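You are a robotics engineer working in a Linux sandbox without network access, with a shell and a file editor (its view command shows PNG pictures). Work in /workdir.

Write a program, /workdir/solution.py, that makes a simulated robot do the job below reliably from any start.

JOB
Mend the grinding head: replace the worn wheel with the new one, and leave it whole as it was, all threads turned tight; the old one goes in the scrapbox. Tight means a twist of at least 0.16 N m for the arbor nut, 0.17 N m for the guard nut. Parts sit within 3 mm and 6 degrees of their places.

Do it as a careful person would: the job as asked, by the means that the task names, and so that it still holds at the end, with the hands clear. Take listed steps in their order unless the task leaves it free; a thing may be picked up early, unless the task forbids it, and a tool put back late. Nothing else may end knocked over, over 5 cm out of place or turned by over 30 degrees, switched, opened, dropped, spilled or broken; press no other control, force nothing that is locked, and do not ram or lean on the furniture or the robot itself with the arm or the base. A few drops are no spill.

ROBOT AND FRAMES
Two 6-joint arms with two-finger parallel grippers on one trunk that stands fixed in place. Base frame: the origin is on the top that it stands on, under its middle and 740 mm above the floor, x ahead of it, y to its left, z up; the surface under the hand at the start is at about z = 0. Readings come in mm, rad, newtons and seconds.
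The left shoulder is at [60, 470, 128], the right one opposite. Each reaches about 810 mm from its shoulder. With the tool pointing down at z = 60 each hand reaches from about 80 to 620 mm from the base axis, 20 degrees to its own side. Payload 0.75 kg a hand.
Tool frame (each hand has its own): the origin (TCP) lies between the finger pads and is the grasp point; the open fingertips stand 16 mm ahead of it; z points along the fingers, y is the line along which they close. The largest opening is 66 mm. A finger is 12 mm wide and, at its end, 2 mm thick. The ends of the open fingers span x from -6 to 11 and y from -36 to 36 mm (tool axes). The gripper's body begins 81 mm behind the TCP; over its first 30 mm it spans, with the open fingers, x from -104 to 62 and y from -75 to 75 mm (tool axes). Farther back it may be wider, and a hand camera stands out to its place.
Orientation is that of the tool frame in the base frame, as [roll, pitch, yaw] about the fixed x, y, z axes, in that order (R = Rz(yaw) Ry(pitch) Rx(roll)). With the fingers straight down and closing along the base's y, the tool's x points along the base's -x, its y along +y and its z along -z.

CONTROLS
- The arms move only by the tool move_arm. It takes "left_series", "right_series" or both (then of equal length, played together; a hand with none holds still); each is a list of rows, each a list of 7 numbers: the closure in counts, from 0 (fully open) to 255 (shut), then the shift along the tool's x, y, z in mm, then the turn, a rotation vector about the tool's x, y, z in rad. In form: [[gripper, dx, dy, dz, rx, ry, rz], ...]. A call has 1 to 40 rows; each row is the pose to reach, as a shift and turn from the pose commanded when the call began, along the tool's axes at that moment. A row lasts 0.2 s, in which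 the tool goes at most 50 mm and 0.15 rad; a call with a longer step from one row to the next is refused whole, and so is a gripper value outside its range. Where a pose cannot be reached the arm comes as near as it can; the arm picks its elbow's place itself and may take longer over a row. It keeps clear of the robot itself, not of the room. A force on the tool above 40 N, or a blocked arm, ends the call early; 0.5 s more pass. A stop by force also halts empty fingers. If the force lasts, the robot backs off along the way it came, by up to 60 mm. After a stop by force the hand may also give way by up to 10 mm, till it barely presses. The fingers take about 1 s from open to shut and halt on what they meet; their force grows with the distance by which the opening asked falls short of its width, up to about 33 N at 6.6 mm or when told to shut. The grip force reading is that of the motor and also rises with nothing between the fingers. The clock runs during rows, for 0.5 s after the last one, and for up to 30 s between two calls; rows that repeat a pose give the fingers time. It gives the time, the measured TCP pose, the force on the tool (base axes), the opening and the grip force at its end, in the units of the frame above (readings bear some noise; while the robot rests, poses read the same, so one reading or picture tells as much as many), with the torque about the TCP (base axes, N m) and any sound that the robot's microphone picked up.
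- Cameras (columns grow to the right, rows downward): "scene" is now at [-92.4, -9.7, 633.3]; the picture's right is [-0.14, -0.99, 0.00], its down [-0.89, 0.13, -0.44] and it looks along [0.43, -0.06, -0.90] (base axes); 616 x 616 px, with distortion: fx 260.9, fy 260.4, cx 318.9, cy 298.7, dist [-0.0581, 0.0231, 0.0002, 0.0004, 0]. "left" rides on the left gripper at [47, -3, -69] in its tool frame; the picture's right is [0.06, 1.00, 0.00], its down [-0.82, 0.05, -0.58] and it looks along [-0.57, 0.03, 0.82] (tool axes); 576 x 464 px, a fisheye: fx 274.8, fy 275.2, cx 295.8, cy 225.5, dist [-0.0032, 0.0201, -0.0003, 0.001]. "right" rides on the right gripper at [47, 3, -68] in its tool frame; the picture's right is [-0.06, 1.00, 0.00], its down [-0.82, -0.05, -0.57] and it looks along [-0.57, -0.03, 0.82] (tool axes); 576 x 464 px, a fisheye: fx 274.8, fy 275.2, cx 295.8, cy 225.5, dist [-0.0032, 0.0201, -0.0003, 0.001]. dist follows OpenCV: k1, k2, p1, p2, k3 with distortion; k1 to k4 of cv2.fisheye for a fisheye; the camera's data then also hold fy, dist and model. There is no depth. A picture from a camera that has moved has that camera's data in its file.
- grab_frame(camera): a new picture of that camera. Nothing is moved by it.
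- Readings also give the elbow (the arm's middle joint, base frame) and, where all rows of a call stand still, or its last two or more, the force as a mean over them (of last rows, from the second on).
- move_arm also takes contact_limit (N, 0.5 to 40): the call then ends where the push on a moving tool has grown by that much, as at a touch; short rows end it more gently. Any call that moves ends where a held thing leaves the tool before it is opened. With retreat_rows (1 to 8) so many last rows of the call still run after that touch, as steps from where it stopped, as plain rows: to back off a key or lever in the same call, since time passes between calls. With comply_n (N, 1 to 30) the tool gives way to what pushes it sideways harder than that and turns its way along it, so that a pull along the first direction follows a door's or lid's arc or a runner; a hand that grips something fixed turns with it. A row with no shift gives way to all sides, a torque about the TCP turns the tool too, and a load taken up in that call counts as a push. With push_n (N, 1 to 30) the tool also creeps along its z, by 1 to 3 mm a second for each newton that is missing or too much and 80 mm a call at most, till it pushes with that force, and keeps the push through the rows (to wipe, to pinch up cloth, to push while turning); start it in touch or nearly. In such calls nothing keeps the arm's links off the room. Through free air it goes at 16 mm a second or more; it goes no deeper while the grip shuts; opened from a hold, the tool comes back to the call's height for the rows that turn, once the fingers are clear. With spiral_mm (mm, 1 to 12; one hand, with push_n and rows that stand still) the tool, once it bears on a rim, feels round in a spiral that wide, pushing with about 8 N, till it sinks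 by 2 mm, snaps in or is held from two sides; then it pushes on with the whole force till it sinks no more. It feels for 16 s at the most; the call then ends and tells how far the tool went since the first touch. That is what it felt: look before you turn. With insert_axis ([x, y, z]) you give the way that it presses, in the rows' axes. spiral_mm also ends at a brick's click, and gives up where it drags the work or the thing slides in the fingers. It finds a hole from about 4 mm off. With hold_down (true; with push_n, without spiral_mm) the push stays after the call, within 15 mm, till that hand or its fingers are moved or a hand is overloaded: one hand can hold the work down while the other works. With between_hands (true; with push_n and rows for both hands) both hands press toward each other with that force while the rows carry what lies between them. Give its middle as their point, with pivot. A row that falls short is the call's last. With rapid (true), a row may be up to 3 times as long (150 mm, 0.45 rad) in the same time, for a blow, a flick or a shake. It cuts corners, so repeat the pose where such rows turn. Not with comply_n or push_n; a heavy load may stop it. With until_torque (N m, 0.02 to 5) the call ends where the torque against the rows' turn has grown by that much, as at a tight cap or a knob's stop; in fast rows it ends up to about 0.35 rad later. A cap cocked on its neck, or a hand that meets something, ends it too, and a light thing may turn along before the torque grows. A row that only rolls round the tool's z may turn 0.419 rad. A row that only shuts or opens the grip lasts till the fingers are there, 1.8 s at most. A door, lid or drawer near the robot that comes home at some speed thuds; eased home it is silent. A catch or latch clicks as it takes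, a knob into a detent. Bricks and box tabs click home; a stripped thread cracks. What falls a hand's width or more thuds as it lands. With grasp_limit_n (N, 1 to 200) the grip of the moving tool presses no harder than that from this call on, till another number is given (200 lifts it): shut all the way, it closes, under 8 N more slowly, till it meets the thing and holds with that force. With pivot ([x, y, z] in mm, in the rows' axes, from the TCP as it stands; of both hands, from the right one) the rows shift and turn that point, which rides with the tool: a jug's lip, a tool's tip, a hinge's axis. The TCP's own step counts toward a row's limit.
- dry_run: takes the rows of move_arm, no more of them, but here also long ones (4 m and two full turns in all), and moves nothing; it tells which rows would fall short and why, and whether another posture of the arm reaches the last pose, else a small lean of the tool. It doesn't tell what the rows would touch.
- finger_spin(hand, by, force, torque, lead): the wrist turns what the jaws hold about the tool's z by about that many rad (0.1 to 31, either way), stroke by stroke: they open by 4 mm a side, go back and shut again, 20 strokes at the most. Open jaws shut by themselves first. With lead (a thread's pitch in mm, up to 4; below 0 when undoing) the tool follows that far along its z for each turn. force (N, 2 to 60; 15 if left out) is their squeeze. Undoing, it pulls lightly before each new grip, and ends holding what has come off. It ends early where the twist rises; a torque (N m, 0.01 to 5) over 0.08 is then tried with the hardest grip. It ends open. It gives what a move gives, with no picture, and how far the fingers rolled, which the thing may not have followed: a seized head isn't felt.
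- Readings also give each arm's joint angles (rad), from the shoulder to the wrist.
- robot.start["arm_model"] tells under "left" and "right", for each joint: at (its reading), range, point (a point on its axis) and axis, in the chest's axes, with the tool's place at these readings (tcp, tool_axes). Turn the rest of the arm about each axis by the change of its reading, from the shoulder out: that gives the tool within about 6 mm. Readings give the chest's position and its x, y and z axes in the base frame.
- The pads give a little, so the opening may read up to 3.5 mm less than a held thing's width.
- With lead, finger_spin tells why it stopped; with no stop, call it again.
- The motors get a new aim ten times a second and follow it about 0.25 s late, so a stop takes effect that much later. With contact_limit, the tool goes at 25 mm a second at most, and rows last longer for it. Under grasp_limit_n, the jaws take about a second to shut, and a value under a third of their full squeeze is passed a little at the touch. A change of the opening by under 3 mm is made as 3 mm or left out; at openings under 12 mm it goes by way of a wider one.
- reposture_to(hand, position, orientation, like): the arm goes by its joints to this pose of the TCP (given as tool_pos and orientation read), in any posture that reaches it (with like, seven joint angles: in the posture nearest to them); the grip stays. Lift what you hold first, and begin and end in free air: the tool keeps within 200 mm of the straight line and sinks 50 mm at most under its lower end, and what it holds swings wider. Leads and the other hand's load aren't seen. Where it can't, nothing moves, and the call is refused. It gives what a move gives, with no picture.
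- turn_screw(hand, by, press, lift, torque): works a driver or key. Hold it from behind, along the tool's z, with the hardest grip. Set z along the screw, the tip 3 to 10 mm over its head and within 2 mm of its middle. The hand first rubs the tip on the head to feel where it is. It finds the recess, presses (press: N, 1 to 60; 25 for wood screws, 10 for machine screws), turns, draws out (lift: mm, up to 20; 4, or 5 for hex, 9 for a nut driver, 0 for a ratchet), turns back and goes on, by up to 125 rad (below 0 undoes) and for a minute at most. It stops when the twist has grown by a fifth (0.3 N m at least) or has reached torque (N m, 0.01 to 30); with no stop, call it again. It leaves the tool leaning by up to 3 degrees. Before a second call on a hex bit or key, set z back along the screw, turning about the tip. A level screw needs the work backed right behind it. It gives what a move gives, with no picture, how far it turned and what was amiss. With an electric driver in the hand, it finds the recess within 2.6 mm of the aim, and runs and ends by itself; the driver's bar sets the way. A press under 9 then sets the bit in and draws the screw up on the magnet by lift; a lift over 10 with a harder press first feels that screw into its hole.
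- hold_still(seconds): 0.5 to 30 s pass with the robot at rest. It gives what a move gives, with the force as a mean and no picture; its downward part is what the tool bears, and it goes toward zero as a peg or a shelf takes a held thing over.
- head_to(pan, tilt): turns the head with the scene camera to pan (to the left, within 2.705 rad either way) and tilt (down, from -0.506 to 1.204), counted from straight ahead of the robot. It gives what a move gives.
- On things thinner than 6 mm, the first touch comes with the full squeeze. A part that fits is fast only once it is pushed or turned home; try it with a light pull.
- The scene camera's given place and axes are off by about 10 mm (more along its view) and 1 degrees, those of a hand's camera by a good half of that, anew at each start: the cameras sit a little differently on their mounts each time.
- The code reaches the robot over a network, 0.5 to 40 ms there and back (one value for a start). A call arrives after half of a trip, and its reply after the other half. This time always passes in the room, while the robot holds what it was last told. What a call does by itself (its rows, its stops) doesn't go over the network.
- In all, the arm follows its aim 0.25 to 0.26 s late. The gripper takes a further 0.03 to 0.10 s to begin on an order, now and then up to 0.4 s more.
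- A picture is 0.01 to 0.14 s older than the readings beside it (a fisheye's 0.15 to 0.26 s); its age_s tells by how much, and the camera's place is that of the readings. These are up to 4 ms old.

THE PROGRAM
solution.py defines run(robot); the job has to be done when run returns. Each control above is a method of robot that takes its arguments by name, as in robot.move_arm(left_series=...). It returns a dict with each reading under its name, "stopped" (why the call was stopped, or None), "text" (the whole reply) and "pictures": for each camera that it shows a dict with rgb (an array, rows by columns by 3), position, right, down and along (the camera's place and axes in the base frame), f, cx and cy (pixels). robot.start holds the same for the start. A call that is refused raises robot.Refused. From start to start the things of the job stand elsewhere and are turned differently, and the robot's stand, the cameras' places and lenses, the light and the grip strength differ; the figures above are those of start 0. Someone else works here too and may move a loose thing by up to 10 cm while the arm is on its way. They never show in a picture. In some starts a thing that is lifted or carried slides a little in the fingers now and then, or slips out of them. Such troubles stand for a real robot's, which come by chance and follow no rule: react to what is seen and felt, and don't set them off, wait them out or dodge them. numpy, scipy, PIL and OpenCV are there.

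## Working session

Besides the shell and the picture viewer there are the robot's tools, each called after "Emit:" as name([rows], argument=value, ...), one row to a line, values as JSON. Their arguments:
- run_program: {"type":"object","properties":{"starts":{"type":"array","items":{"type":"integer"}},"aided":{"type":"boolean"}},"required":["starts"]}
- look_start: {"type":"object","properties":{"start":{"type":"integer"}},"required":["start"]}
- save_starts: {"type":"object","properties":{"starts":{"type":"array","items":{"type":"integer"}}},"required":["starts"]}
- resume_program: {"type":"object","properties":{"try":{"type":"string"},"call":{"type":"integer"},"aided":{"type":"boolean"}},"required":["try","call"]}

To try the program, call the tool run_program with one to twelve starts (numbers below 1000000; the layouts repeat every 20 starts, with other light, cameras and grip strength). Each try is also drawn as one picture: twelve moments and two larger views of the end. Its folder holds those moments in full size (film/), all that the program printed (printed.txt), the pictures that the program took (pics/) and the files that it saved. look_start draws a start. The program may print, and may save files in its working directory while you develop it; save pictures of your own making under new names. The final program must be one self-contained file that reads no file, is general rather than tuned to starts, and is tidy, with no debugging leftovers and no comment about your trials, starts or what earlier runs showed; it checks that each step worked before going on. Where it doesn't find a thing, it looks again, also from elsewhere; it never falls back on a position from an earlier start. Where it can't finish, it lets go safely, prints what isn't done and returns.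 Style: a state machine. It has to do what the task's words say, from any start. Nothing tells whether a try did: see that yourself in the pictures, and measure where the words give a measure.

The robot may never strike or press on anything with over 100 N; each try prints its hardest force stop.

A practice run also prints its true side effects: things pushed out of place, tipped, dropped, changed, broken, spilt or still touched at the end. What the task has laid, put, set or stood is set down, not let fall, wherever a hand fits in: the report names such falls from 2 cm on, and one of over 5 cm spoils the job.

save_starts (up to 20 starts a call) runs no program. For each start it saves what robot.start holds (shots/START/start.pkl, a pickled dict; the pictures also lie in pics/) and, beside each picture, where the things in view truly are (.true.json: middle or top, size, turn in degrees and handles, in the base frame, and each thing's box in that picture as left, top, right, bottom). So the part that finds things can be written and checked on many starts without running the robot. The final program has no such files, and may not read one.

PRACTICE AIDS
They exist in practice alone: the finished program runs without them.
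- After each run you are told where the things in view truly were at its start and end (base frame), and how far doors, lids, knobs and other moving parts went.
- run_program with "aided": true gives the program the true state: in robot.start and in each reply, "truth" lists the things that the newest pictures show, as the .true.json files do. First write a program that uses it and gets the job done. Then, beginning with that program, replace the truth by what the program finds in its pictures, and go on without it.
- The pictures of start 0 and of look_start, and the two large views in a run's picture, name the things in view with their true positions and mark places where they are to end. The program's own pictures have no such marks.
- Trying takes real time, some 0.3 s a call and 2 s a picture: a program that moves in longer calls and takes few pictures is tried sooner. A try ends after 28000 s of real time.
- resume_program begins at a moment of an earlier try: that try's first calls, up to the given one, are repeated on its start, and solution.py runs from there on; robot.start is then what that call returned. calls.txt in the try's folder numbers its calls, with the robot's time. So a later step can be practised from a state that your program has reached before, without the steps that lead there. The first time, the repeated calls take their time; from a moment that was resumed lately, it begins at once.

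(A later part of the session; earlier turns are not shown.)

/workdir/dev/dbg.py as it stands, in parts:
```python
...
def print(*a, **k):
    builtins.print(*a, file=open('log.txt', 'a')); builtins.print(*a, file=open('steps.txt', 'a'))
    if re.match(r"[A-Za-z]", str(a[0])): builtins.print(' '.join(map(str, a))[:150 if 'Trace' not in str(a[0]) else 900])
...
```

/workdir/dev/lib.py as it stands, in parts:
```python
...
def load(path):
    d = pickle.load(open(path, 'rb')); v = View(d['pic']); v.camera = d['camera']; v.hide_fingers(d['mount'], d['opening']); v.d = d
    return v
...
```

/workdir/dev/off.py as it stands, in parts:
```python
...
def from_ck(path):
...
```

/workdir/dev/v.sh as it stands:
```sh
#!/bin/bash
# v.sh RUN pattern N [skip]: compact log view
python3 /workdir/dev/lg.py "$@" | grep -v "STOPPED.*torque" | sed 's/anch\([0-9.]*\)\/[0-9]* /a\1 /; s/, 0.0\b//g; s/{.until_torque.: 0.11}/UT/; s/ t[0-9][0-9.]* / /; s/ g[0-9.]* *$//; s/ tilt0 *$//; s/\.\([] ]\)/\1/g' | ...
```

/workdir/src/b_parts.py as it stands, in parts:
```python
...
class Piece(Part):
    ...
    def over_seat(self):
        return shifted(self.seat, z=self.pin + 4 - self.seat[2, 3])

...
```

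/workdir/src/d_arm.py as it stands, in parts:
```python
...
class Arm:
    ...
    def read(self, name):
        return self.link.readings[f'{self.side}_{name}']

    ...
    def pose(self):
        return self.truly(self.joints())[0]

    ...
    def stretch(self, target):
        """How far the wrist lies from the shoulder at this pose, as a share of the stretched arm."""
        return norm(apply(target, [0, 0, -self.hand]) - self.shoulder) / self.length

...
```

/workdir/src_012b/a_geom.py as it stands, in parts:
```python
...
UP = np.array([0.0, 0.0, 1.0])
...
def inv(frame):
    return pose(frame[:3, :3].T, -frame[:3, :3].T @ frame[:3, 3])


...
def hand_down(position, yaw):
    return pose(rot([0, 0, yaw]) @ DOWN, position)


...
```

```bash
cd /workdir; cat dev/dbg.py; cat dev/off.py; cat dev/lg.py; ls dev; ls runs | tail -15; ls runs/019_start18 | head -30
```

```text
import pickle, time, traceback, functools
np.set_printoptions(precision=1, suppress=True, linewidth=220)
COUNT = [0]; CALLS = [0]; DEG = np.array([1, 1, 1, 57.3, 57.3, 57.3]); JOB = []; T0 = time.time()
def overlay(view, fit, name, s=2):
    im = cv2.resize(np.clip(view.image, 0, 255).astype(np.uint8)[..., ::-1], None, fx=s, fy=s, interpolation=cv2.INTER_CUBIC)
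    if fit is not None and hasattr(fit, 'marks'):
        for p, o, w in zip(*fit.marks):
            cv2.circle(im, tuple(int(v) for v in (p + 0.5) * s * 16 - 8), 16, (0, 255, 0) if abs(o) < 1.3 and w > 0.3 else (255, 255, 0) if w > 0.3 else (255, 0, 255), -1, cv2.LINE_AA, 4)
    COUNT[0] += 1
    cv2.imwrite(f'v{COUNT[0]:03d}.jpg', im, [cv2.IMWRITE_JPEG_QUALITY, 85])
    return COUNT[0]
LAST = {}
import builtins, glob, os, re
def print(*a, **k):
    builtins.print(*a, file=open('log.txt', 'a')); builtins.print(*a, file=open('steps.txt', 'a'))
    if re.match(r"[A-Za-z]", str(a[0])): builtins.print(' '.join(map(str, a))[:150 if 'Trace' not in str(a[0]) else 900])
_call = Link.call
def _logged(self, control, **arguments):
    reply = _call(self, control, **arguments); CALLS[0] += 1
    if control == 'grab_frame': LAST['pic'] = dict(reply['pictures'][arguments['camera']]); LAST['truth'] = reply.get('truth')
    if control != 'grab_frame' and JOB:
        for a in JOB[0].cell.arms:
            rows = arguments.get(a.side + '_series')
            if rows or arguments.get('hand') == a.side:
                T = a.pose(); extra = {k: v for k, v in arguments.items() if 'series' not in k}
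                builtins.print(f"    c{CALLS[0]} t{reply['t']} {len(rows or [])}r {np.round(rows[-1], 2).tolist() if rows else control} {extra or ''} -> {a.side[0].upper()}{T[:3, 3]} w{a.wrist(T):.2f} tilt{np.degrees(tilt(T)):.1f} F{a.read('contact_force')} M{a.read('torque')[2]} o{a.read('opening')} g{a.read('gripper_force')}", reply.get('sound') or '', file=open('steps.txt', 'a'))
                if not rows or re.search('sound|hear|click|thud|crack', reply['text']): builtins.print('      TEXT', reply['text'].replace('\n', '; '), file=open('steps.txt', 'a'))
    if reply.get('stopped'): print('   STOPPED', CALLS[0], reply['stopped'][:150])
    return reply
Link.call = _logged
def say(a):
    T = a.pose(); return f"{a.side[0].upper()}{T[:3, 3]} yaw{np.degrees(heading(T)):.0f} tilt{np.degrees(tilt(T)):.1f} F{a.read('contact_force')} o{a.read('opening')}"
def short(p): return ''.join(w[:2] for w in p.name.split())
def true_of(cell, part):
    tr = LAST.get('truth'); g = [t for t in (getattr(cell, 'truth0', None) or []) if t['name'] == 'wheel guard']
    if not tr or not g: return ''
    key = {'guard': 'wheel guard', 'flange': 'outer flange', 'board': 'guard board'}.get(part.name, part.name.replace('left ', '').replace('right ', ''))
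    here = (part.holder.pose() @ part.pose if part.holder else part.pose)
    c = [(np.array(t['centre']) - [*g[0]['centre'][:2], 0], t) for t in tr if t['name'] == key and 'centre' in t]
    if not c: return ''
    lo, hi = part.cloud.min(0), part.cloud.max(0); mid = apply(here, (lo + hi) / 2)
    c, t = min(c, key=lambda x: norm(x[0] - mid)); return f" true-est{c - mid} tilt{t.get('tilt')}"
_look = Cell.look
_fit = Fit.__init__
def fit_init(self, view, poses, shown, *a, **k):
    _fit(self, view, poses, shown, *a, **k)
    if len(shown) == 1 and list(shown)[0].holder: LAST.setdefault('held', []).append(self)
Fit.__init__ = fit_init
def look(self, arm, part=None):
    LAST['held'] = []
    ok = _look(self, arm, part); view, fit = self.last; p = arm.load
    hf = min(LAST['held'], key=lambda f: norm(difference(arm.mount @ f.poses[p], p.pose))) if LAST['held'] else None
    if hf is not None and hasattr(hf, 'marks') and hasattr(fit, 'marks'): fit.marks = [np.concatenate(x) for x in zip(fit.marks, hf.marks)]
    n = overlay(view, fit, '')
    anchors = [p for p in fit.poses if p.seated and p is not part]
    print(f'  look{n} c{CALLS[0]} {say(arm)} d{fit.shift * DEG} anch{fit.share(*anchors):.2f}/{sum(fit.expected[p] for p in anchors)}', *[f'\n      {short(p)} {f.found.get(p)}/{f.expected.get(p)} {untwist(p.pose @ (pose(DOWN, [0, 0, 0]) if p.holder else np.eye(4))) * DEG}{true_of(self, p)}' for p, f in ((part, fit), (arm.load, hf)) if p is not None and p.pose is not None], '' if ok else 'NOT OK')
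    pickle.dump(dict(pic=LAST['pic'], truth=LAST.get('truth'), truth0=getattr(self, 'truth0', None), tool=arm.pose(), side=arm.side, sought=[part.name] if part else [], seated=[p.name for p in self.parts if p.seated], camera=fit.camera, guess=view.camera, mount=arm.mount, opening=arm.read('opening'), held=arm.load and arm.load.name, gripped=arm.load and arm.load.gripped, poses={p.name: (fit.camera @ fit.poses[p] if p.holder else fit.poses[p]) for p in fit.poses}), open(f'v{n:03d}.pkl', 'wb'))
    return ok
Cell.look = look
_rec = Cell.recognise
def recognise(self, view, part, *a, **k):
    ok = _rec(self, view, part, *a, **k); print('  recognise', part.name, ok, None if part.pose is None else untwist(part.pose) * DEG, true_of(self, part) if ok else ''); return ok
Cell.recognise = recognise
_lower = Arm.lower
def lower(self, *a, **k):
    c = CALLS[0]; trace = []; mv = self.move
    def move(*a, **k):
        mv(*a, **k); trace.append(f"{self.pose()[2, 3]:.1f}:{self.read('contact_force')[2]:.0f}")
    self.move = move
    try: r = _lower(self, *a, **k)
    finally: del self.move
    print(f'  lower over {r:.1f}', ' '.join(trace), say(self)); return r
Arm.lower = lower
def snapshot(job):
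    c = job.cell; idx = lambda p: None if p is None else c.parts.index(p)
    return dict(readings={k: v for k, v in c.link.readings.items() if k not in ('pictures', 'text')}, base=c.base, scene_mount=c.scene_mount, truth0=getattr(c, 'truth0', None), count=COUNT[0], calls=CALLS[0], arms=[{k: (idx(v) if k == 'load' else v) for k, v in a.__dict__.items() if k != 'link'} for a in c.arms],
                parts=[{k: (v and c.arms.index(v) + 1 if k == 'holder' else v) for k, v in p.__dict__.items() if k in ('pose', 'holder', 'seated', 'lost', 'gripped')} for p in c.parts])
def restore(job, d):
    c = job.cell; c.base = d['base']; c.scene_mount = d.get('scene_mount', np.eye(4)); c.truth0 = d['truth0']; COUNT[0] = d['count']; CALLS[0] = d['calls']
    for a, k in zip(c.arms, d['arms']): a.__dict__.update(k); a.load = None if k['load'] is None else c.parts[k['load']]
    for p, k in zip(c.parts, d['parts']): p.__dict__.update(k); p.holder = c.arms[k['holder'] - 1] if k['holder'] else None
def run(robot):
    state = 'survey'
    resumed = robot.start['t'] > 0
    if resumed:
        cks = [pickle.load(open(f, 'rb')) for f in glob.glob(f'/workdir/runs/{RESUME}*/ck*.pkl')]
        d = min(cks, key=lambda d: sum(norm(np.array(d['readings'][k]) - robot.start[k]) for k in ('left_tool_pos', 'right_tool_pos')) + 0.1 * abs(d['readings']['t'] - robot.start['t']))
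        robot.start.setdefault('arm_model', d['arm_model'])
    job = Job(robot); job.cell.truth0 = robot.start.get('truth'); JOB.append(job)
    if resumed: restore(job, d); state = d['state']
    def wrapped(name, action):
        def act(*a):
            print(f"== {name} c{CALLS[0]} t{job.cell.link.readings['t']} real{time.time() - T0:.0f} cpu{time.process_time():.0f}")
            pickle.dump(dict(snapshot(job), state=name, arm_model=robot.start['arm_model']), open(f'ck{CALLS[0]}.pkl', 'wb'))
            if name in UNTIL.split(','): raise KeyboardInterrupt
            return action(*a)
        return act
    job.states = {k: (wrapped(k, v[0]), *v[1:]) for k, v in job.states.items()}
    try: job.run(state)
    except KeyboardInterrupt: pass
    except Exception: print(traceback.format_exc())
    print(f"END c{CALLS[0]} real{time.time() - T0:.0f}")
"""offline cell from a checkpoint"""
import glob, pickle, sys, time
exec(''.join(open(f).read() for f in sorted(glob.glob('/workdir/src/[a-z]_*.py'))))
np.set_printoptions(precision=2, suppress=True, linewidth=200)
class Fake:
    Refused = KeyError
    def __init__(s, start): s.start = start
def from_ck(path):
    d = pickle.load(open(path, 'rb')); st = pickle.load(open('/workdir/shots/0/start.pkl', 'rb')); st['arm_model'] = d['arm_model']; st.update(d.get('readings', {}))
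    job = Job(Fake(st)); c = job.cell; c.base = d['base']
    for a, k in zip(c.arms, d['arms']):
        a.__dict__.update(k); a.load = None if k['load'] is None else c.parts[k['load']]
        if 'readings' not in d: a.joints = (lambda j: lambda: j)(a.seen_at.copy())
    for p, k in zip(c.parts, d['parts']): p.__dict__.update(k); p.holder = c.arms[k['holder'] - 1] if k['holder'] else None
    return job, c
import sys, re, os
run, pat = sys.argv[1:3]; n = int(sys.argv[3]) if len(sys.argv) > 3 else 20; skip = int(sys.argv[4]) if len(sys.argv) > 4 else 0
f = f'/workdir/runs/{run}/' + ('steps.txt' if os.environ.get('S') else 'log.txt'); f = f if os.path.exists(f) else f'/workdir/runs/{run}/printed.txt'
s = open(f).read().replace(' \n      ', ' | '); s = re.sub(r' d\[[^]]*\]', '', s); s = re.sub(r'\[ +', '[', s); s = re.sub(r' +', ' ', s); s = re.sub(r'; the commanded pose.*', '', s).replace('stopped in row', 'row').replace(' ]', ']').replace('true-est', 'te').replace('-0. ', '0 ').replace(' 0. ', ' 0 ')
L = s.split('\n')
if n == 0: print('\n'.join(l for l in L if re.search(pat, l)))
else:
    i = next(i for i, l in enumerate(L) if re.search(pat, l)); print('\n'.join(L[i + skip:i + skip + n]))
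ba1.pkl
ba1.py
base.py
build.sh
circ.py
dbg.py
e1.py
e2.py
e3.py
err1.py
err2.py
fing0.py
fing1.py
fk.py
fr1.py
fr2.py
geo.py
held.py
kin.py
lg.py
lib.py
mdl.py
mont.py
mounts.pkl
off.py
pr.sh
slides.py
t1.py
t2.py
t3.py
t4.py
t5.py
t6.py
t7.py
v.sh
x1.py
x2.py
x3.py
x4.py
x5.py
x6.py
x7.py
zoom.py
016_start9
017_start9
018_start9
019_start0
019_start1
019_start10
019_start11
019_start12
019_start15
019_start16
019_start17
019_start18
019_start2
019_start5
019_start6
calls.txt
ck0.pkl
ck61.pkl
ck63.pkl
ck7.pkl
film
film.png
log.txt
pics
printed.txt
solution.py
steps.txt
v001.jpg
v001.pkl
v002.jpg
v002.pkl
v003.jpg
v003.pkl
v004.jpg
v004.pkl
v005.jpg
v005.pkl
v006.jpg
v006.pkl
v007.jpg
v007.pkl
```

```bash
cd /workdir; S=1 dev/v.sh 019_start6 ' c608 ' 12; echo; tail -c 2500 runs/019_start18/printed.txt
```

```text
 c608 16r [126.0, -5.49] -> R[-1.2 -75.1 132.3] w-2.74 tilt0.3 F[1.2, 5.3, 0.6] M0.01 o33.8
 c609 2r [126.0, 1.83, 0.01, 15.8, -0.02, -0.03, -0.01] -> R[-0.8 -74.6 130.5] w-2.75 tilt0.1 F[-1.9, -5.0, -1.8] M0.02 o33.8
 c610 3r [255.0] -> R[-1.9 -74.2 130.7] w-2.75 tilt0.2 F[-1.8, -3.7, -0.3] M0.01 o22.5
 c611 25r [255.0, 0.88, 5.5] UT -> R[-0.6 -74.5 129.6] w2.74 tilt0.5 F[-2.2, -5.3, 0.2] M0.03 o22.5
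 c612 16r [126.0, -5.49] -> R[0.2 -74.1 129.4] w-2.74 tilt0.3 F[0.4, 0.5, 0.2] M-0.02 o33.5
 c613 3r [255.0] -> R[-0.6 -73.2 129.2] w-2.74 tilt0.1 F[-0.3, 1.9, 5.6] M-0.05 o23.0
 c614 24r [255.0, 0.87, 5.49] UT -> R[-0.6 -73.3 128.2] w2.74 tilt0.3 F[0.4, 1.3, 4.0] M0.03 o23.0
 c615 16r [126.0, -5.49] -> R[36 -78.7 128.4] w0.39 tilt4.1 F[1.1, 3.0, 0.7] M-0.02 o33.5
 STOPPED 615 row 9 (right hand): the force on the tool passed its limit at 60 N (the readings are from after the stop)
right guard nut on: the right arm was stopped: row 9 (right hand): the force on the tool passed its limit at 60 N (the readings are from after the stop)
 c616 7r [126.0, -3.76, -2.26, -58.86, -0.03, -0.05] -> R[34.9 -76.3 172.5] w0.42 tilt5.3 F[-0.3, 0.7, -2.3] M-0.02 o33.5
== right guard nut on c616 real1285 cpu85

left guard nut off: the left guard nut slipped out of the fingers
left guard nut off: there is no room for the hand at the left guard nut
left guard nut off: there is no room for the hand at the left guard nut
left guard nut off: there is no room for the hand at the left guard nut
left guard nut off: there is no room for the hand at the left guard nut
left guard nut off: there is no room for the hand at the left guard nut
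Not done: left guard nut off, right guard nut off, guard off, arbor nut off, flange off, worn wheel in the scrapbox, new wheel on, flange on, arbor nu
END c65 real301
```

```bash
cd /workdir; grep -n "^61[3-7]" runs/019_start6/calls.txt | cut -c1-400; S=1 dev/v.sh 019_start6 ' c616 ' 14; ls runs/019_start6/film
```

```text
613:613 1038.2 s move_arm
614:614 1043.5 s move_arm
615:615 1046.0 s move_arm
616:616 1048.0 s move_arm
617:617 1049.3 s move_arm
 c616 7r [126.0, -3.76, -2.26, -58.86, -0.03, -0.05] -> R[34.9 -76.3 172.5] w0.42 tilt5.3 F[-0.3, 0.7, -2.3] M-0.02 o33.5
== right guard nut on c616 real1285 cpu85
 c617 3r [99.0] -> R[35 -76 173.5] w0.42 tilt5.5 F[2.3, 5.5, 0.4] M0.0 o40.5
 c618 34r [99.0, 28.82, 23.75, 7.57, 0.1, 0.03, 3.04] -> R[-1.3 -73.7 165.1] w-2.75 tilt1.4 F[2.6, 6.9, 1.8] M-0.04 o40.5
 look91 c619 R[-0.5 -74.4 164.1] yaw-135 tilt1.4 F[2.6, 6.9, 1.8] o40.5 a0.69 | rigunu 38/53 [-0.1 -74.1 110.4 0.3 -0.3 -0] te[0.1 0.1 2.5]
 c620 3r [99.0, 2.3, -1.22, 15.85, -0.01, -0.03, -0.0] -> R[-0.2 -72.4 165.4] w-2.75 tilt1.5 F[-2.3, -5.3, -2.4] M0.0 o40.5
 c621 3r [99.0, -1.76, 1.86, 11.93, -0.02, -0.03, 0.01] -> R[-0.6 -74.2 155.2] w-2.75 tilt0.2 F[-1.8, -3.5, -0.6] M0.04 o40.5
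 c622 6r [99.0, 0.06, -0.74, 24.47, -0.0, -0.01] -> R[-0.1 -73 132.5] w-2.75 tilt0.1 F[0.0, -0.5, 1.7] M0.02 o40.5
 look92 c623 R[-0.1 -73.1 132.1] yaw-135 tilt0.1 F[0.0, -0.5, 1.7] o40.5 a0.65 | rigunu 47/65 [-0.2 -74.3 110.6 1.2 -1.4 -0] te[0.4 0.5 2.3]
 c624 2r [99.0, -0.24, 1.38, -2.72, -0.0, 0.01] -> R[-0.2 -73.3 131.7] w-2.75 tilt0.1 F[0.0, 0.8, 1.1] M0.01 o40.5
 c625 2r [99.0, -0.34, 0.75, -2.86, 0.01] -> R[-0.6 -74.4 128.4] w-2.75 tilt0.3 F[1.5, 1.7, 1.5] M0.0 o40.5
 c626 2r [99.0, 1.61, 0.04, -14.42, 0.01, 0.03] -> R[0.5 -75.1 130.4] w-2.75 tilt0.3 F[-0.9, -0.2, -2.6] M-0.02 o40.5
 c627 2r [99.0, -2.28, -0.83, 3.07, -0.0, -0.0, -0.0] -> R[0.8 -75 129.3] w-2.75 tilt0.2 F[1.9, 6.1, 1.4] M0.0 o40.5
 c628 2r [99.0, 1.53, -1.82, -4.28, 0.01] -> R[-0.1 -74.3 130.7] w-2.75 tilt0.1 F[1.5, 3.2, -0.5] M-0.01 o40.5
00_0s.png
01_54s.png
02_105s.png
03_156s.png
04_222s.png
05_353s.png
06_498s.png
07_752s.png
08_886s.png
09_1044s.png
10_1292s.png
11_1475s.png
```

```bash
cd /workdir; cat > dev/t8.py <<'E'
exec(open('/workdir/dev/off.py').read())
for run in ('019_start0','019_start5','019_start15','019_start11'):
    f=sorted(glob.glob(f'runs/{run}/ck*.pkl'), key=lambda f:int(f.split('ck')[-1][:-4]))
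    job,c=from_ck(f[min(5,len(f)-1)])
    print(run, inv(c.base)[:2,3])
    for a in c.arms:
        print(' ',a.side, [ (p.name, round(a.stretch(hand_down(p.over_seat()[:3,3]+p.grip*UP,0)),3)) for p in (c.left_nut,c.right_nut,c.guard,c.worn_wheel)], 'box',round(a.stretch(hand_down(c.box.pose[:3,3]+70*UP,0)),3), 'new',round(a.stretch(hand_down(c.new_wheel.pose[:3,3]+60*UP,0)),3))
print(a.limits, a.length, a.hand)
E
python3 dev/t8.py; for r in 2 6 18; do grep -n -B3 "slipped" runs/019_start$r/steps.txt | cut -c1-200; done
```

```text
019_start0 [259.68  66.34]
  left [('left guard nut', np.float64(0.728)), ('right guard nut', np.float64(0.924)), ('guard', np.float64(0.827)), ('worn wheel', np.float64(0.799))] box 1.16 new 0.823
  right [('left guard nut', np.float64(1.112)), ('right guard nut', np.float64(0.898)), ('guard', np.float64(1.007)), ('worn wheel', np.float64(0.983))] box 0.561 new 0.798
019_start5 [251.09 -47.33]
  left [('left guard nut', np.float64(0.86)), ('right guard nut', np.float64(1.071)), ('guard', np.float64(0.967)), ('worn wheel', np.float64(0.943))] box 1.199 new 0.892
  right [('left guard nut', np.float64(0.965)), ('right guard nut', np.float64(0.763)), ('guard', np.float64(0.865)), ('worn wheel', np.float64(0.837))] box 0.497 new 0.749
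019_start15 [192.31  16.86]
  left [('left guard nut', np.float64(0.771)), ('right guard nut', np.float64(0.981)), ('guard', np.float64(0.878)), ('worn wheel', np.float64(0.851))] box 1.285 new 1.101
  right [('left guard nut', np.float64(1.023)), ('right guard nut', np.float64(0.808)), ('guard', np.float64(0.918)), ('worn wheel', np.float64(0.892))] box 0.467 new 0.697
019_start11 [255.43  36.43]
  left [('left guard nut', np.float64(0.791)), ('right guard nut', np.float64(0.995)), ('guard', np.float64(0.895)), ('worn wheel', np.float64(0.868))] box 1.331 new 1.109
  right [('left guard nut', np.float64(1.047)), ('right guard nut', np.float64(0.839)), ('guard', np.float64(0.945)), ('worn wheel', np.float64(0.919))] box 0.496 new 0.648
[[-3.05  3.05]
 [-1.82  1.22]
 [ 0.03  3.11]
 [-3.05  3.05]
 [-1.83  2.2 ]
 [-3.05  3.05]] 605.8077776772028 199.71467146907358
305-    c262 t507.7 3r [255.0, 0.0, 0.0, 0.0, 0.0, 0.0, 0.0]  -> R[ 0.6  0.8 64.1] w0.37 tilt0.5 F[-2.8, -7.4, 1.0] M0.0 o54.9 g32.9 
306-    c263 t510.3 10r [255.0, -2.97, 2.77, -50.43, -0.0, -0.0, -0.01]  -> R[  0.6   0.9 105.5] w0.37 tilt0.4 F[-3.2, -7.4, -0.4] M-0.04 o9.3 g33.1 
307-   STOPPED 263 stopped in row 9 (right hand): the held thing left the tool; the commanded pose is now the measured one
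308:worn wheel in the scrapbox: the worn wheel slipped out of the fingers
306-      fl 69/86 [ 1.7 -0.1 18.4 -0.  -0.4 -0. ] true-est[-0.5 -0.2 -0.6] tilt0 
307-    c269 t507.6 15r [255.0, 94.1, -81.11, 84.43, 0.0, 0.06, 0.68]  -> L[-36.   -0.7 136.3] w-0.12 tilt0.4 F[0.0, 0.8, -0.7] M0.05 o0.0 g26.1 
308-   STOPPED 269 stopped in row 5 (left hand): the held thing left the tool; the commanded pose is now the measured one
309:flange off: the flange slipped out of the fingers
--
445-    c377 t661.4 3r [255.0, 0.0, 0.0, 0.0, 0.0, 0.0, 0.0]  -> L[-94.6 -96.6  17.8] w1.58 tilt0.1 F[-1.4, 3.4, 1.6] M-0.03 o54.5 g33.2 
446-    c378 t663.5 8r [255.0, -1.96, 4.35, -60.31, -0.04, -0.0, 0.01]  -> L[-94.6 -96.3  56.9] w1.58 tilt0.2 F[0.3, 1.5, -2.8] M0.03 o18.8 g0.1 
447-   STOPPED 378 stopped in row 8 (left hand): the held thing left the tool; the commanded pose is now the measured one
448:new wheel on: the new wheel slipped out of the fingers
66-    c59 t155.1 15r [255.0, -48.73, 92.33, 113.94, -0.03, -0.05, 0.41]  -> L[-100.4   93.7   57.3] w-2.54 tilt0.1 F[0.4, -1.0, 1.0] M-0.03 o0.0 g24.2 
67-      TEXT t: 155.1; left_tool_pos: [148.5, 108.0, 58.6]; left_orientation: [3.11, -0.063, -1.821]; left_contact_force: [0.4, -1.0, 1.0]; left_torque: [0.15, -0.01, -0.03]; left_opening: 0.0; left_
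68-   STOPPED 59 stopped in row 15 (left hand): the held thing left the tool; the commanded pose is now the measured one
69:left guard nut off: the left guard nut slipped out of the fingers
```

```bash
cd /workdir; dev/v.sh 019_start18 'slipped' 8; ls runs/019_start18/pics | tail -4; cat dev/zoom.py | head -20; python3 - <<'E'
import pickle,glob
d=pickle.load(open(sorted(glob.glob('/workdir/runs/019_start18/v*.pkl'))[-1],'rb'))
for t in d['truth']: print(t)
E
```

```text
left guard nut off: the left guard nut slipped out of the fingers
== left guard nut off c61 real288 cpu33
 look7 c63 L[-100.3 94 181.5] yaw0 tilt1.0 F[-0.3, 4.2, -1.8] o65.9 a0.70 | legunu 49/61 [-69.8 38.9 0 0 0 -0] te[0.8 -0.9 0.9] tilt180 
left guard nut off: there is no room for the hand at the left guard nut
== left guard nut off c63 real293 cpu35
left guard nut off: there is no room for the hand at the left guard nut
== left guard nut off c63 real294 cpu35
left guard nut off: there is no room for the hand at the left guard nut
076_left.json
076_left.png
082_left.json
082_left.png
import sys, cv2, numpy as np
def zoom(im, box, s, gamma=1.0, step=20):
    x0,y0,x1,y1=box
    c=im[y0:y1,x0:x1]
    c=(255*(c/255.)**gamma).astype(np.uint8)
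    c=cv2.resize(c,None,fx=s,fy=s,interpolation=cv2.INTER_CUBIC)
    for x in range((x0//step+1)*step,x1,step):
        X=int((x-x0+0.5)*s); cv2.line(c,(X,0),(X,6),(0,255,255),1); cv2.putText(c,str(x),(X-12,18),0,0.35,(0,255,255),1)
        for y in range((y0//step+1)*step,y1,step):
            Y=int((y-y0+0.5)*s); cv2.circle(c,(X,Y),1,(0,255,255),-1)
    for y in range((y0//step+1)*step,y1,step):
        Y=int((y-y0+0.5)*s); cv2.putText(c,str(y),(2,Y+4),0,0.35,(0,255,255),1)
    return c
if __name__=='__main__':
    out=sys.argv[1]; s=float(sys.argv[2]); g=float(sys.argv[3]); ims=[]
    a=sys.argv[4:]
    for i in range(0,len(a),5):
        ims.append(zoom(cv2.imread(a[i]),list(map(int,a[i+1:i+5])),s,g))
    H=max(i.shape[0] for i in ims)
    cv2.imwrite(out,np.hstack([np.pad(i,((0,H-i.shape[0]),(0,4),(0,0))) for i in ims]))
{'name': 'wheel guard', 'centre': [255.0, 15.0, 90.0], 'size': [180.0, 84.0, 90.0], 'yaw': -90.0, 'tilt': 0, 'foot_top_z': [45.0, 135.0]}
{'name': 'new wheel', 'centre': [139.0, -56.0, 10.0], 'size': [56.0, 56.0, 19.0], 'yaw': -94.0, 'tilt': 0, 'foot_top_z': [0.0, 19.0]}
{'name': 'outer flange', 'centre': [255.0, 15.0, 70.0], 'size': [36.0, 36.0, 11.0], 'yaw': -90.0, 'tilt': 0, 'foot_top_z': [64.0, 75.0]}
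{'name': 'guard nut', 'centre': [186.0, 53.0, 9.0], 'size': [24.0, 24.0, 17.0], 'yaw': -146.0, 'tilt': 180, 'foot_top_z': [0.0, 17.0]}
{'name': 'guard nut', 'centre': [255.0, -59.0, 118.0], 'size': [24.0, 24.0, 17.0], 'yaw': -90.0, 'tilt': 0, 'foot_top_z': [110.0, 127.0]}
{'name': 'worn wheel', 'centre': [255.0, 15.0, 55.0], 'size': [56.0, 56.0, 19.0], 'yaw': -90.0, 'tilt': 0, 'foot_top_z': [45.0, 64.0]}
{'name': 'scrapbox', 'top': [299.0, -226.0, 4.0], 'size': [112.0, 112.0], 'yaw': 66.0}
{'name': 'scrapbox', 'centre': [299.0, -226.0, 18.0], 'size': [120.0, 120.0, 35.0], 'yaw': 66.0, 'tilt': 0, 'foot_top_z': [0.0, 35.0]}
{'name': 'guard board', 'centre': [305.0, 265.0, 9.0], 'size': [230.0, 220.0, 18.0], 'yaw': -90.0, 'tilt': 0, 'foot_top_z': [0.0, 18.0]}
{'name': 'guard rest', 'centre': [341.0, 265.0, 42.0], 'size': [132.0, 44.0, 64.0], 'yaw': -90.0, 'tilt': 0, 'foot_top_z': [10.0, 74.0]}
```

```bash
cd /workdir; ls runs/019_start18/pics | head -40 | tr '\n' ' '; python3 - <<'E'
import pickle,glob,cv2,numpy as np
d=pickle.load(open(sorted(glob.glob('/workdir/runs/019_start18/v*.pkl'))[-1],'rb'))
im=d['pic']['rgb'][...,::-1]
c=cv2.resize(im[40:240,170:400],None,fx=2.3,fy=2.3,interpolation=cv2.INTER_CUBIC)
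c=(255*(c/255.)**0.7).astype(np.uint8)
cv2.imwrite('/workdir/view/a.jpg',np.hstack([im[:460],c[:460]]))
E
```

```text
000_left.json 000_left.png 000_right.json 000_right.png 000_scene.json 000_scene.png 004_left.json 004_left.png 008_right.json 008_right.png 009_scene.json 009_scene.png 012_left.json 012_left.png 015_left.json 015_left.png 019_left.json 019_left.png 022_left.json 022_left.png 074_left.json 074_left.png 076_left.json 076_left.png 082_left.json 082_left.png 
```

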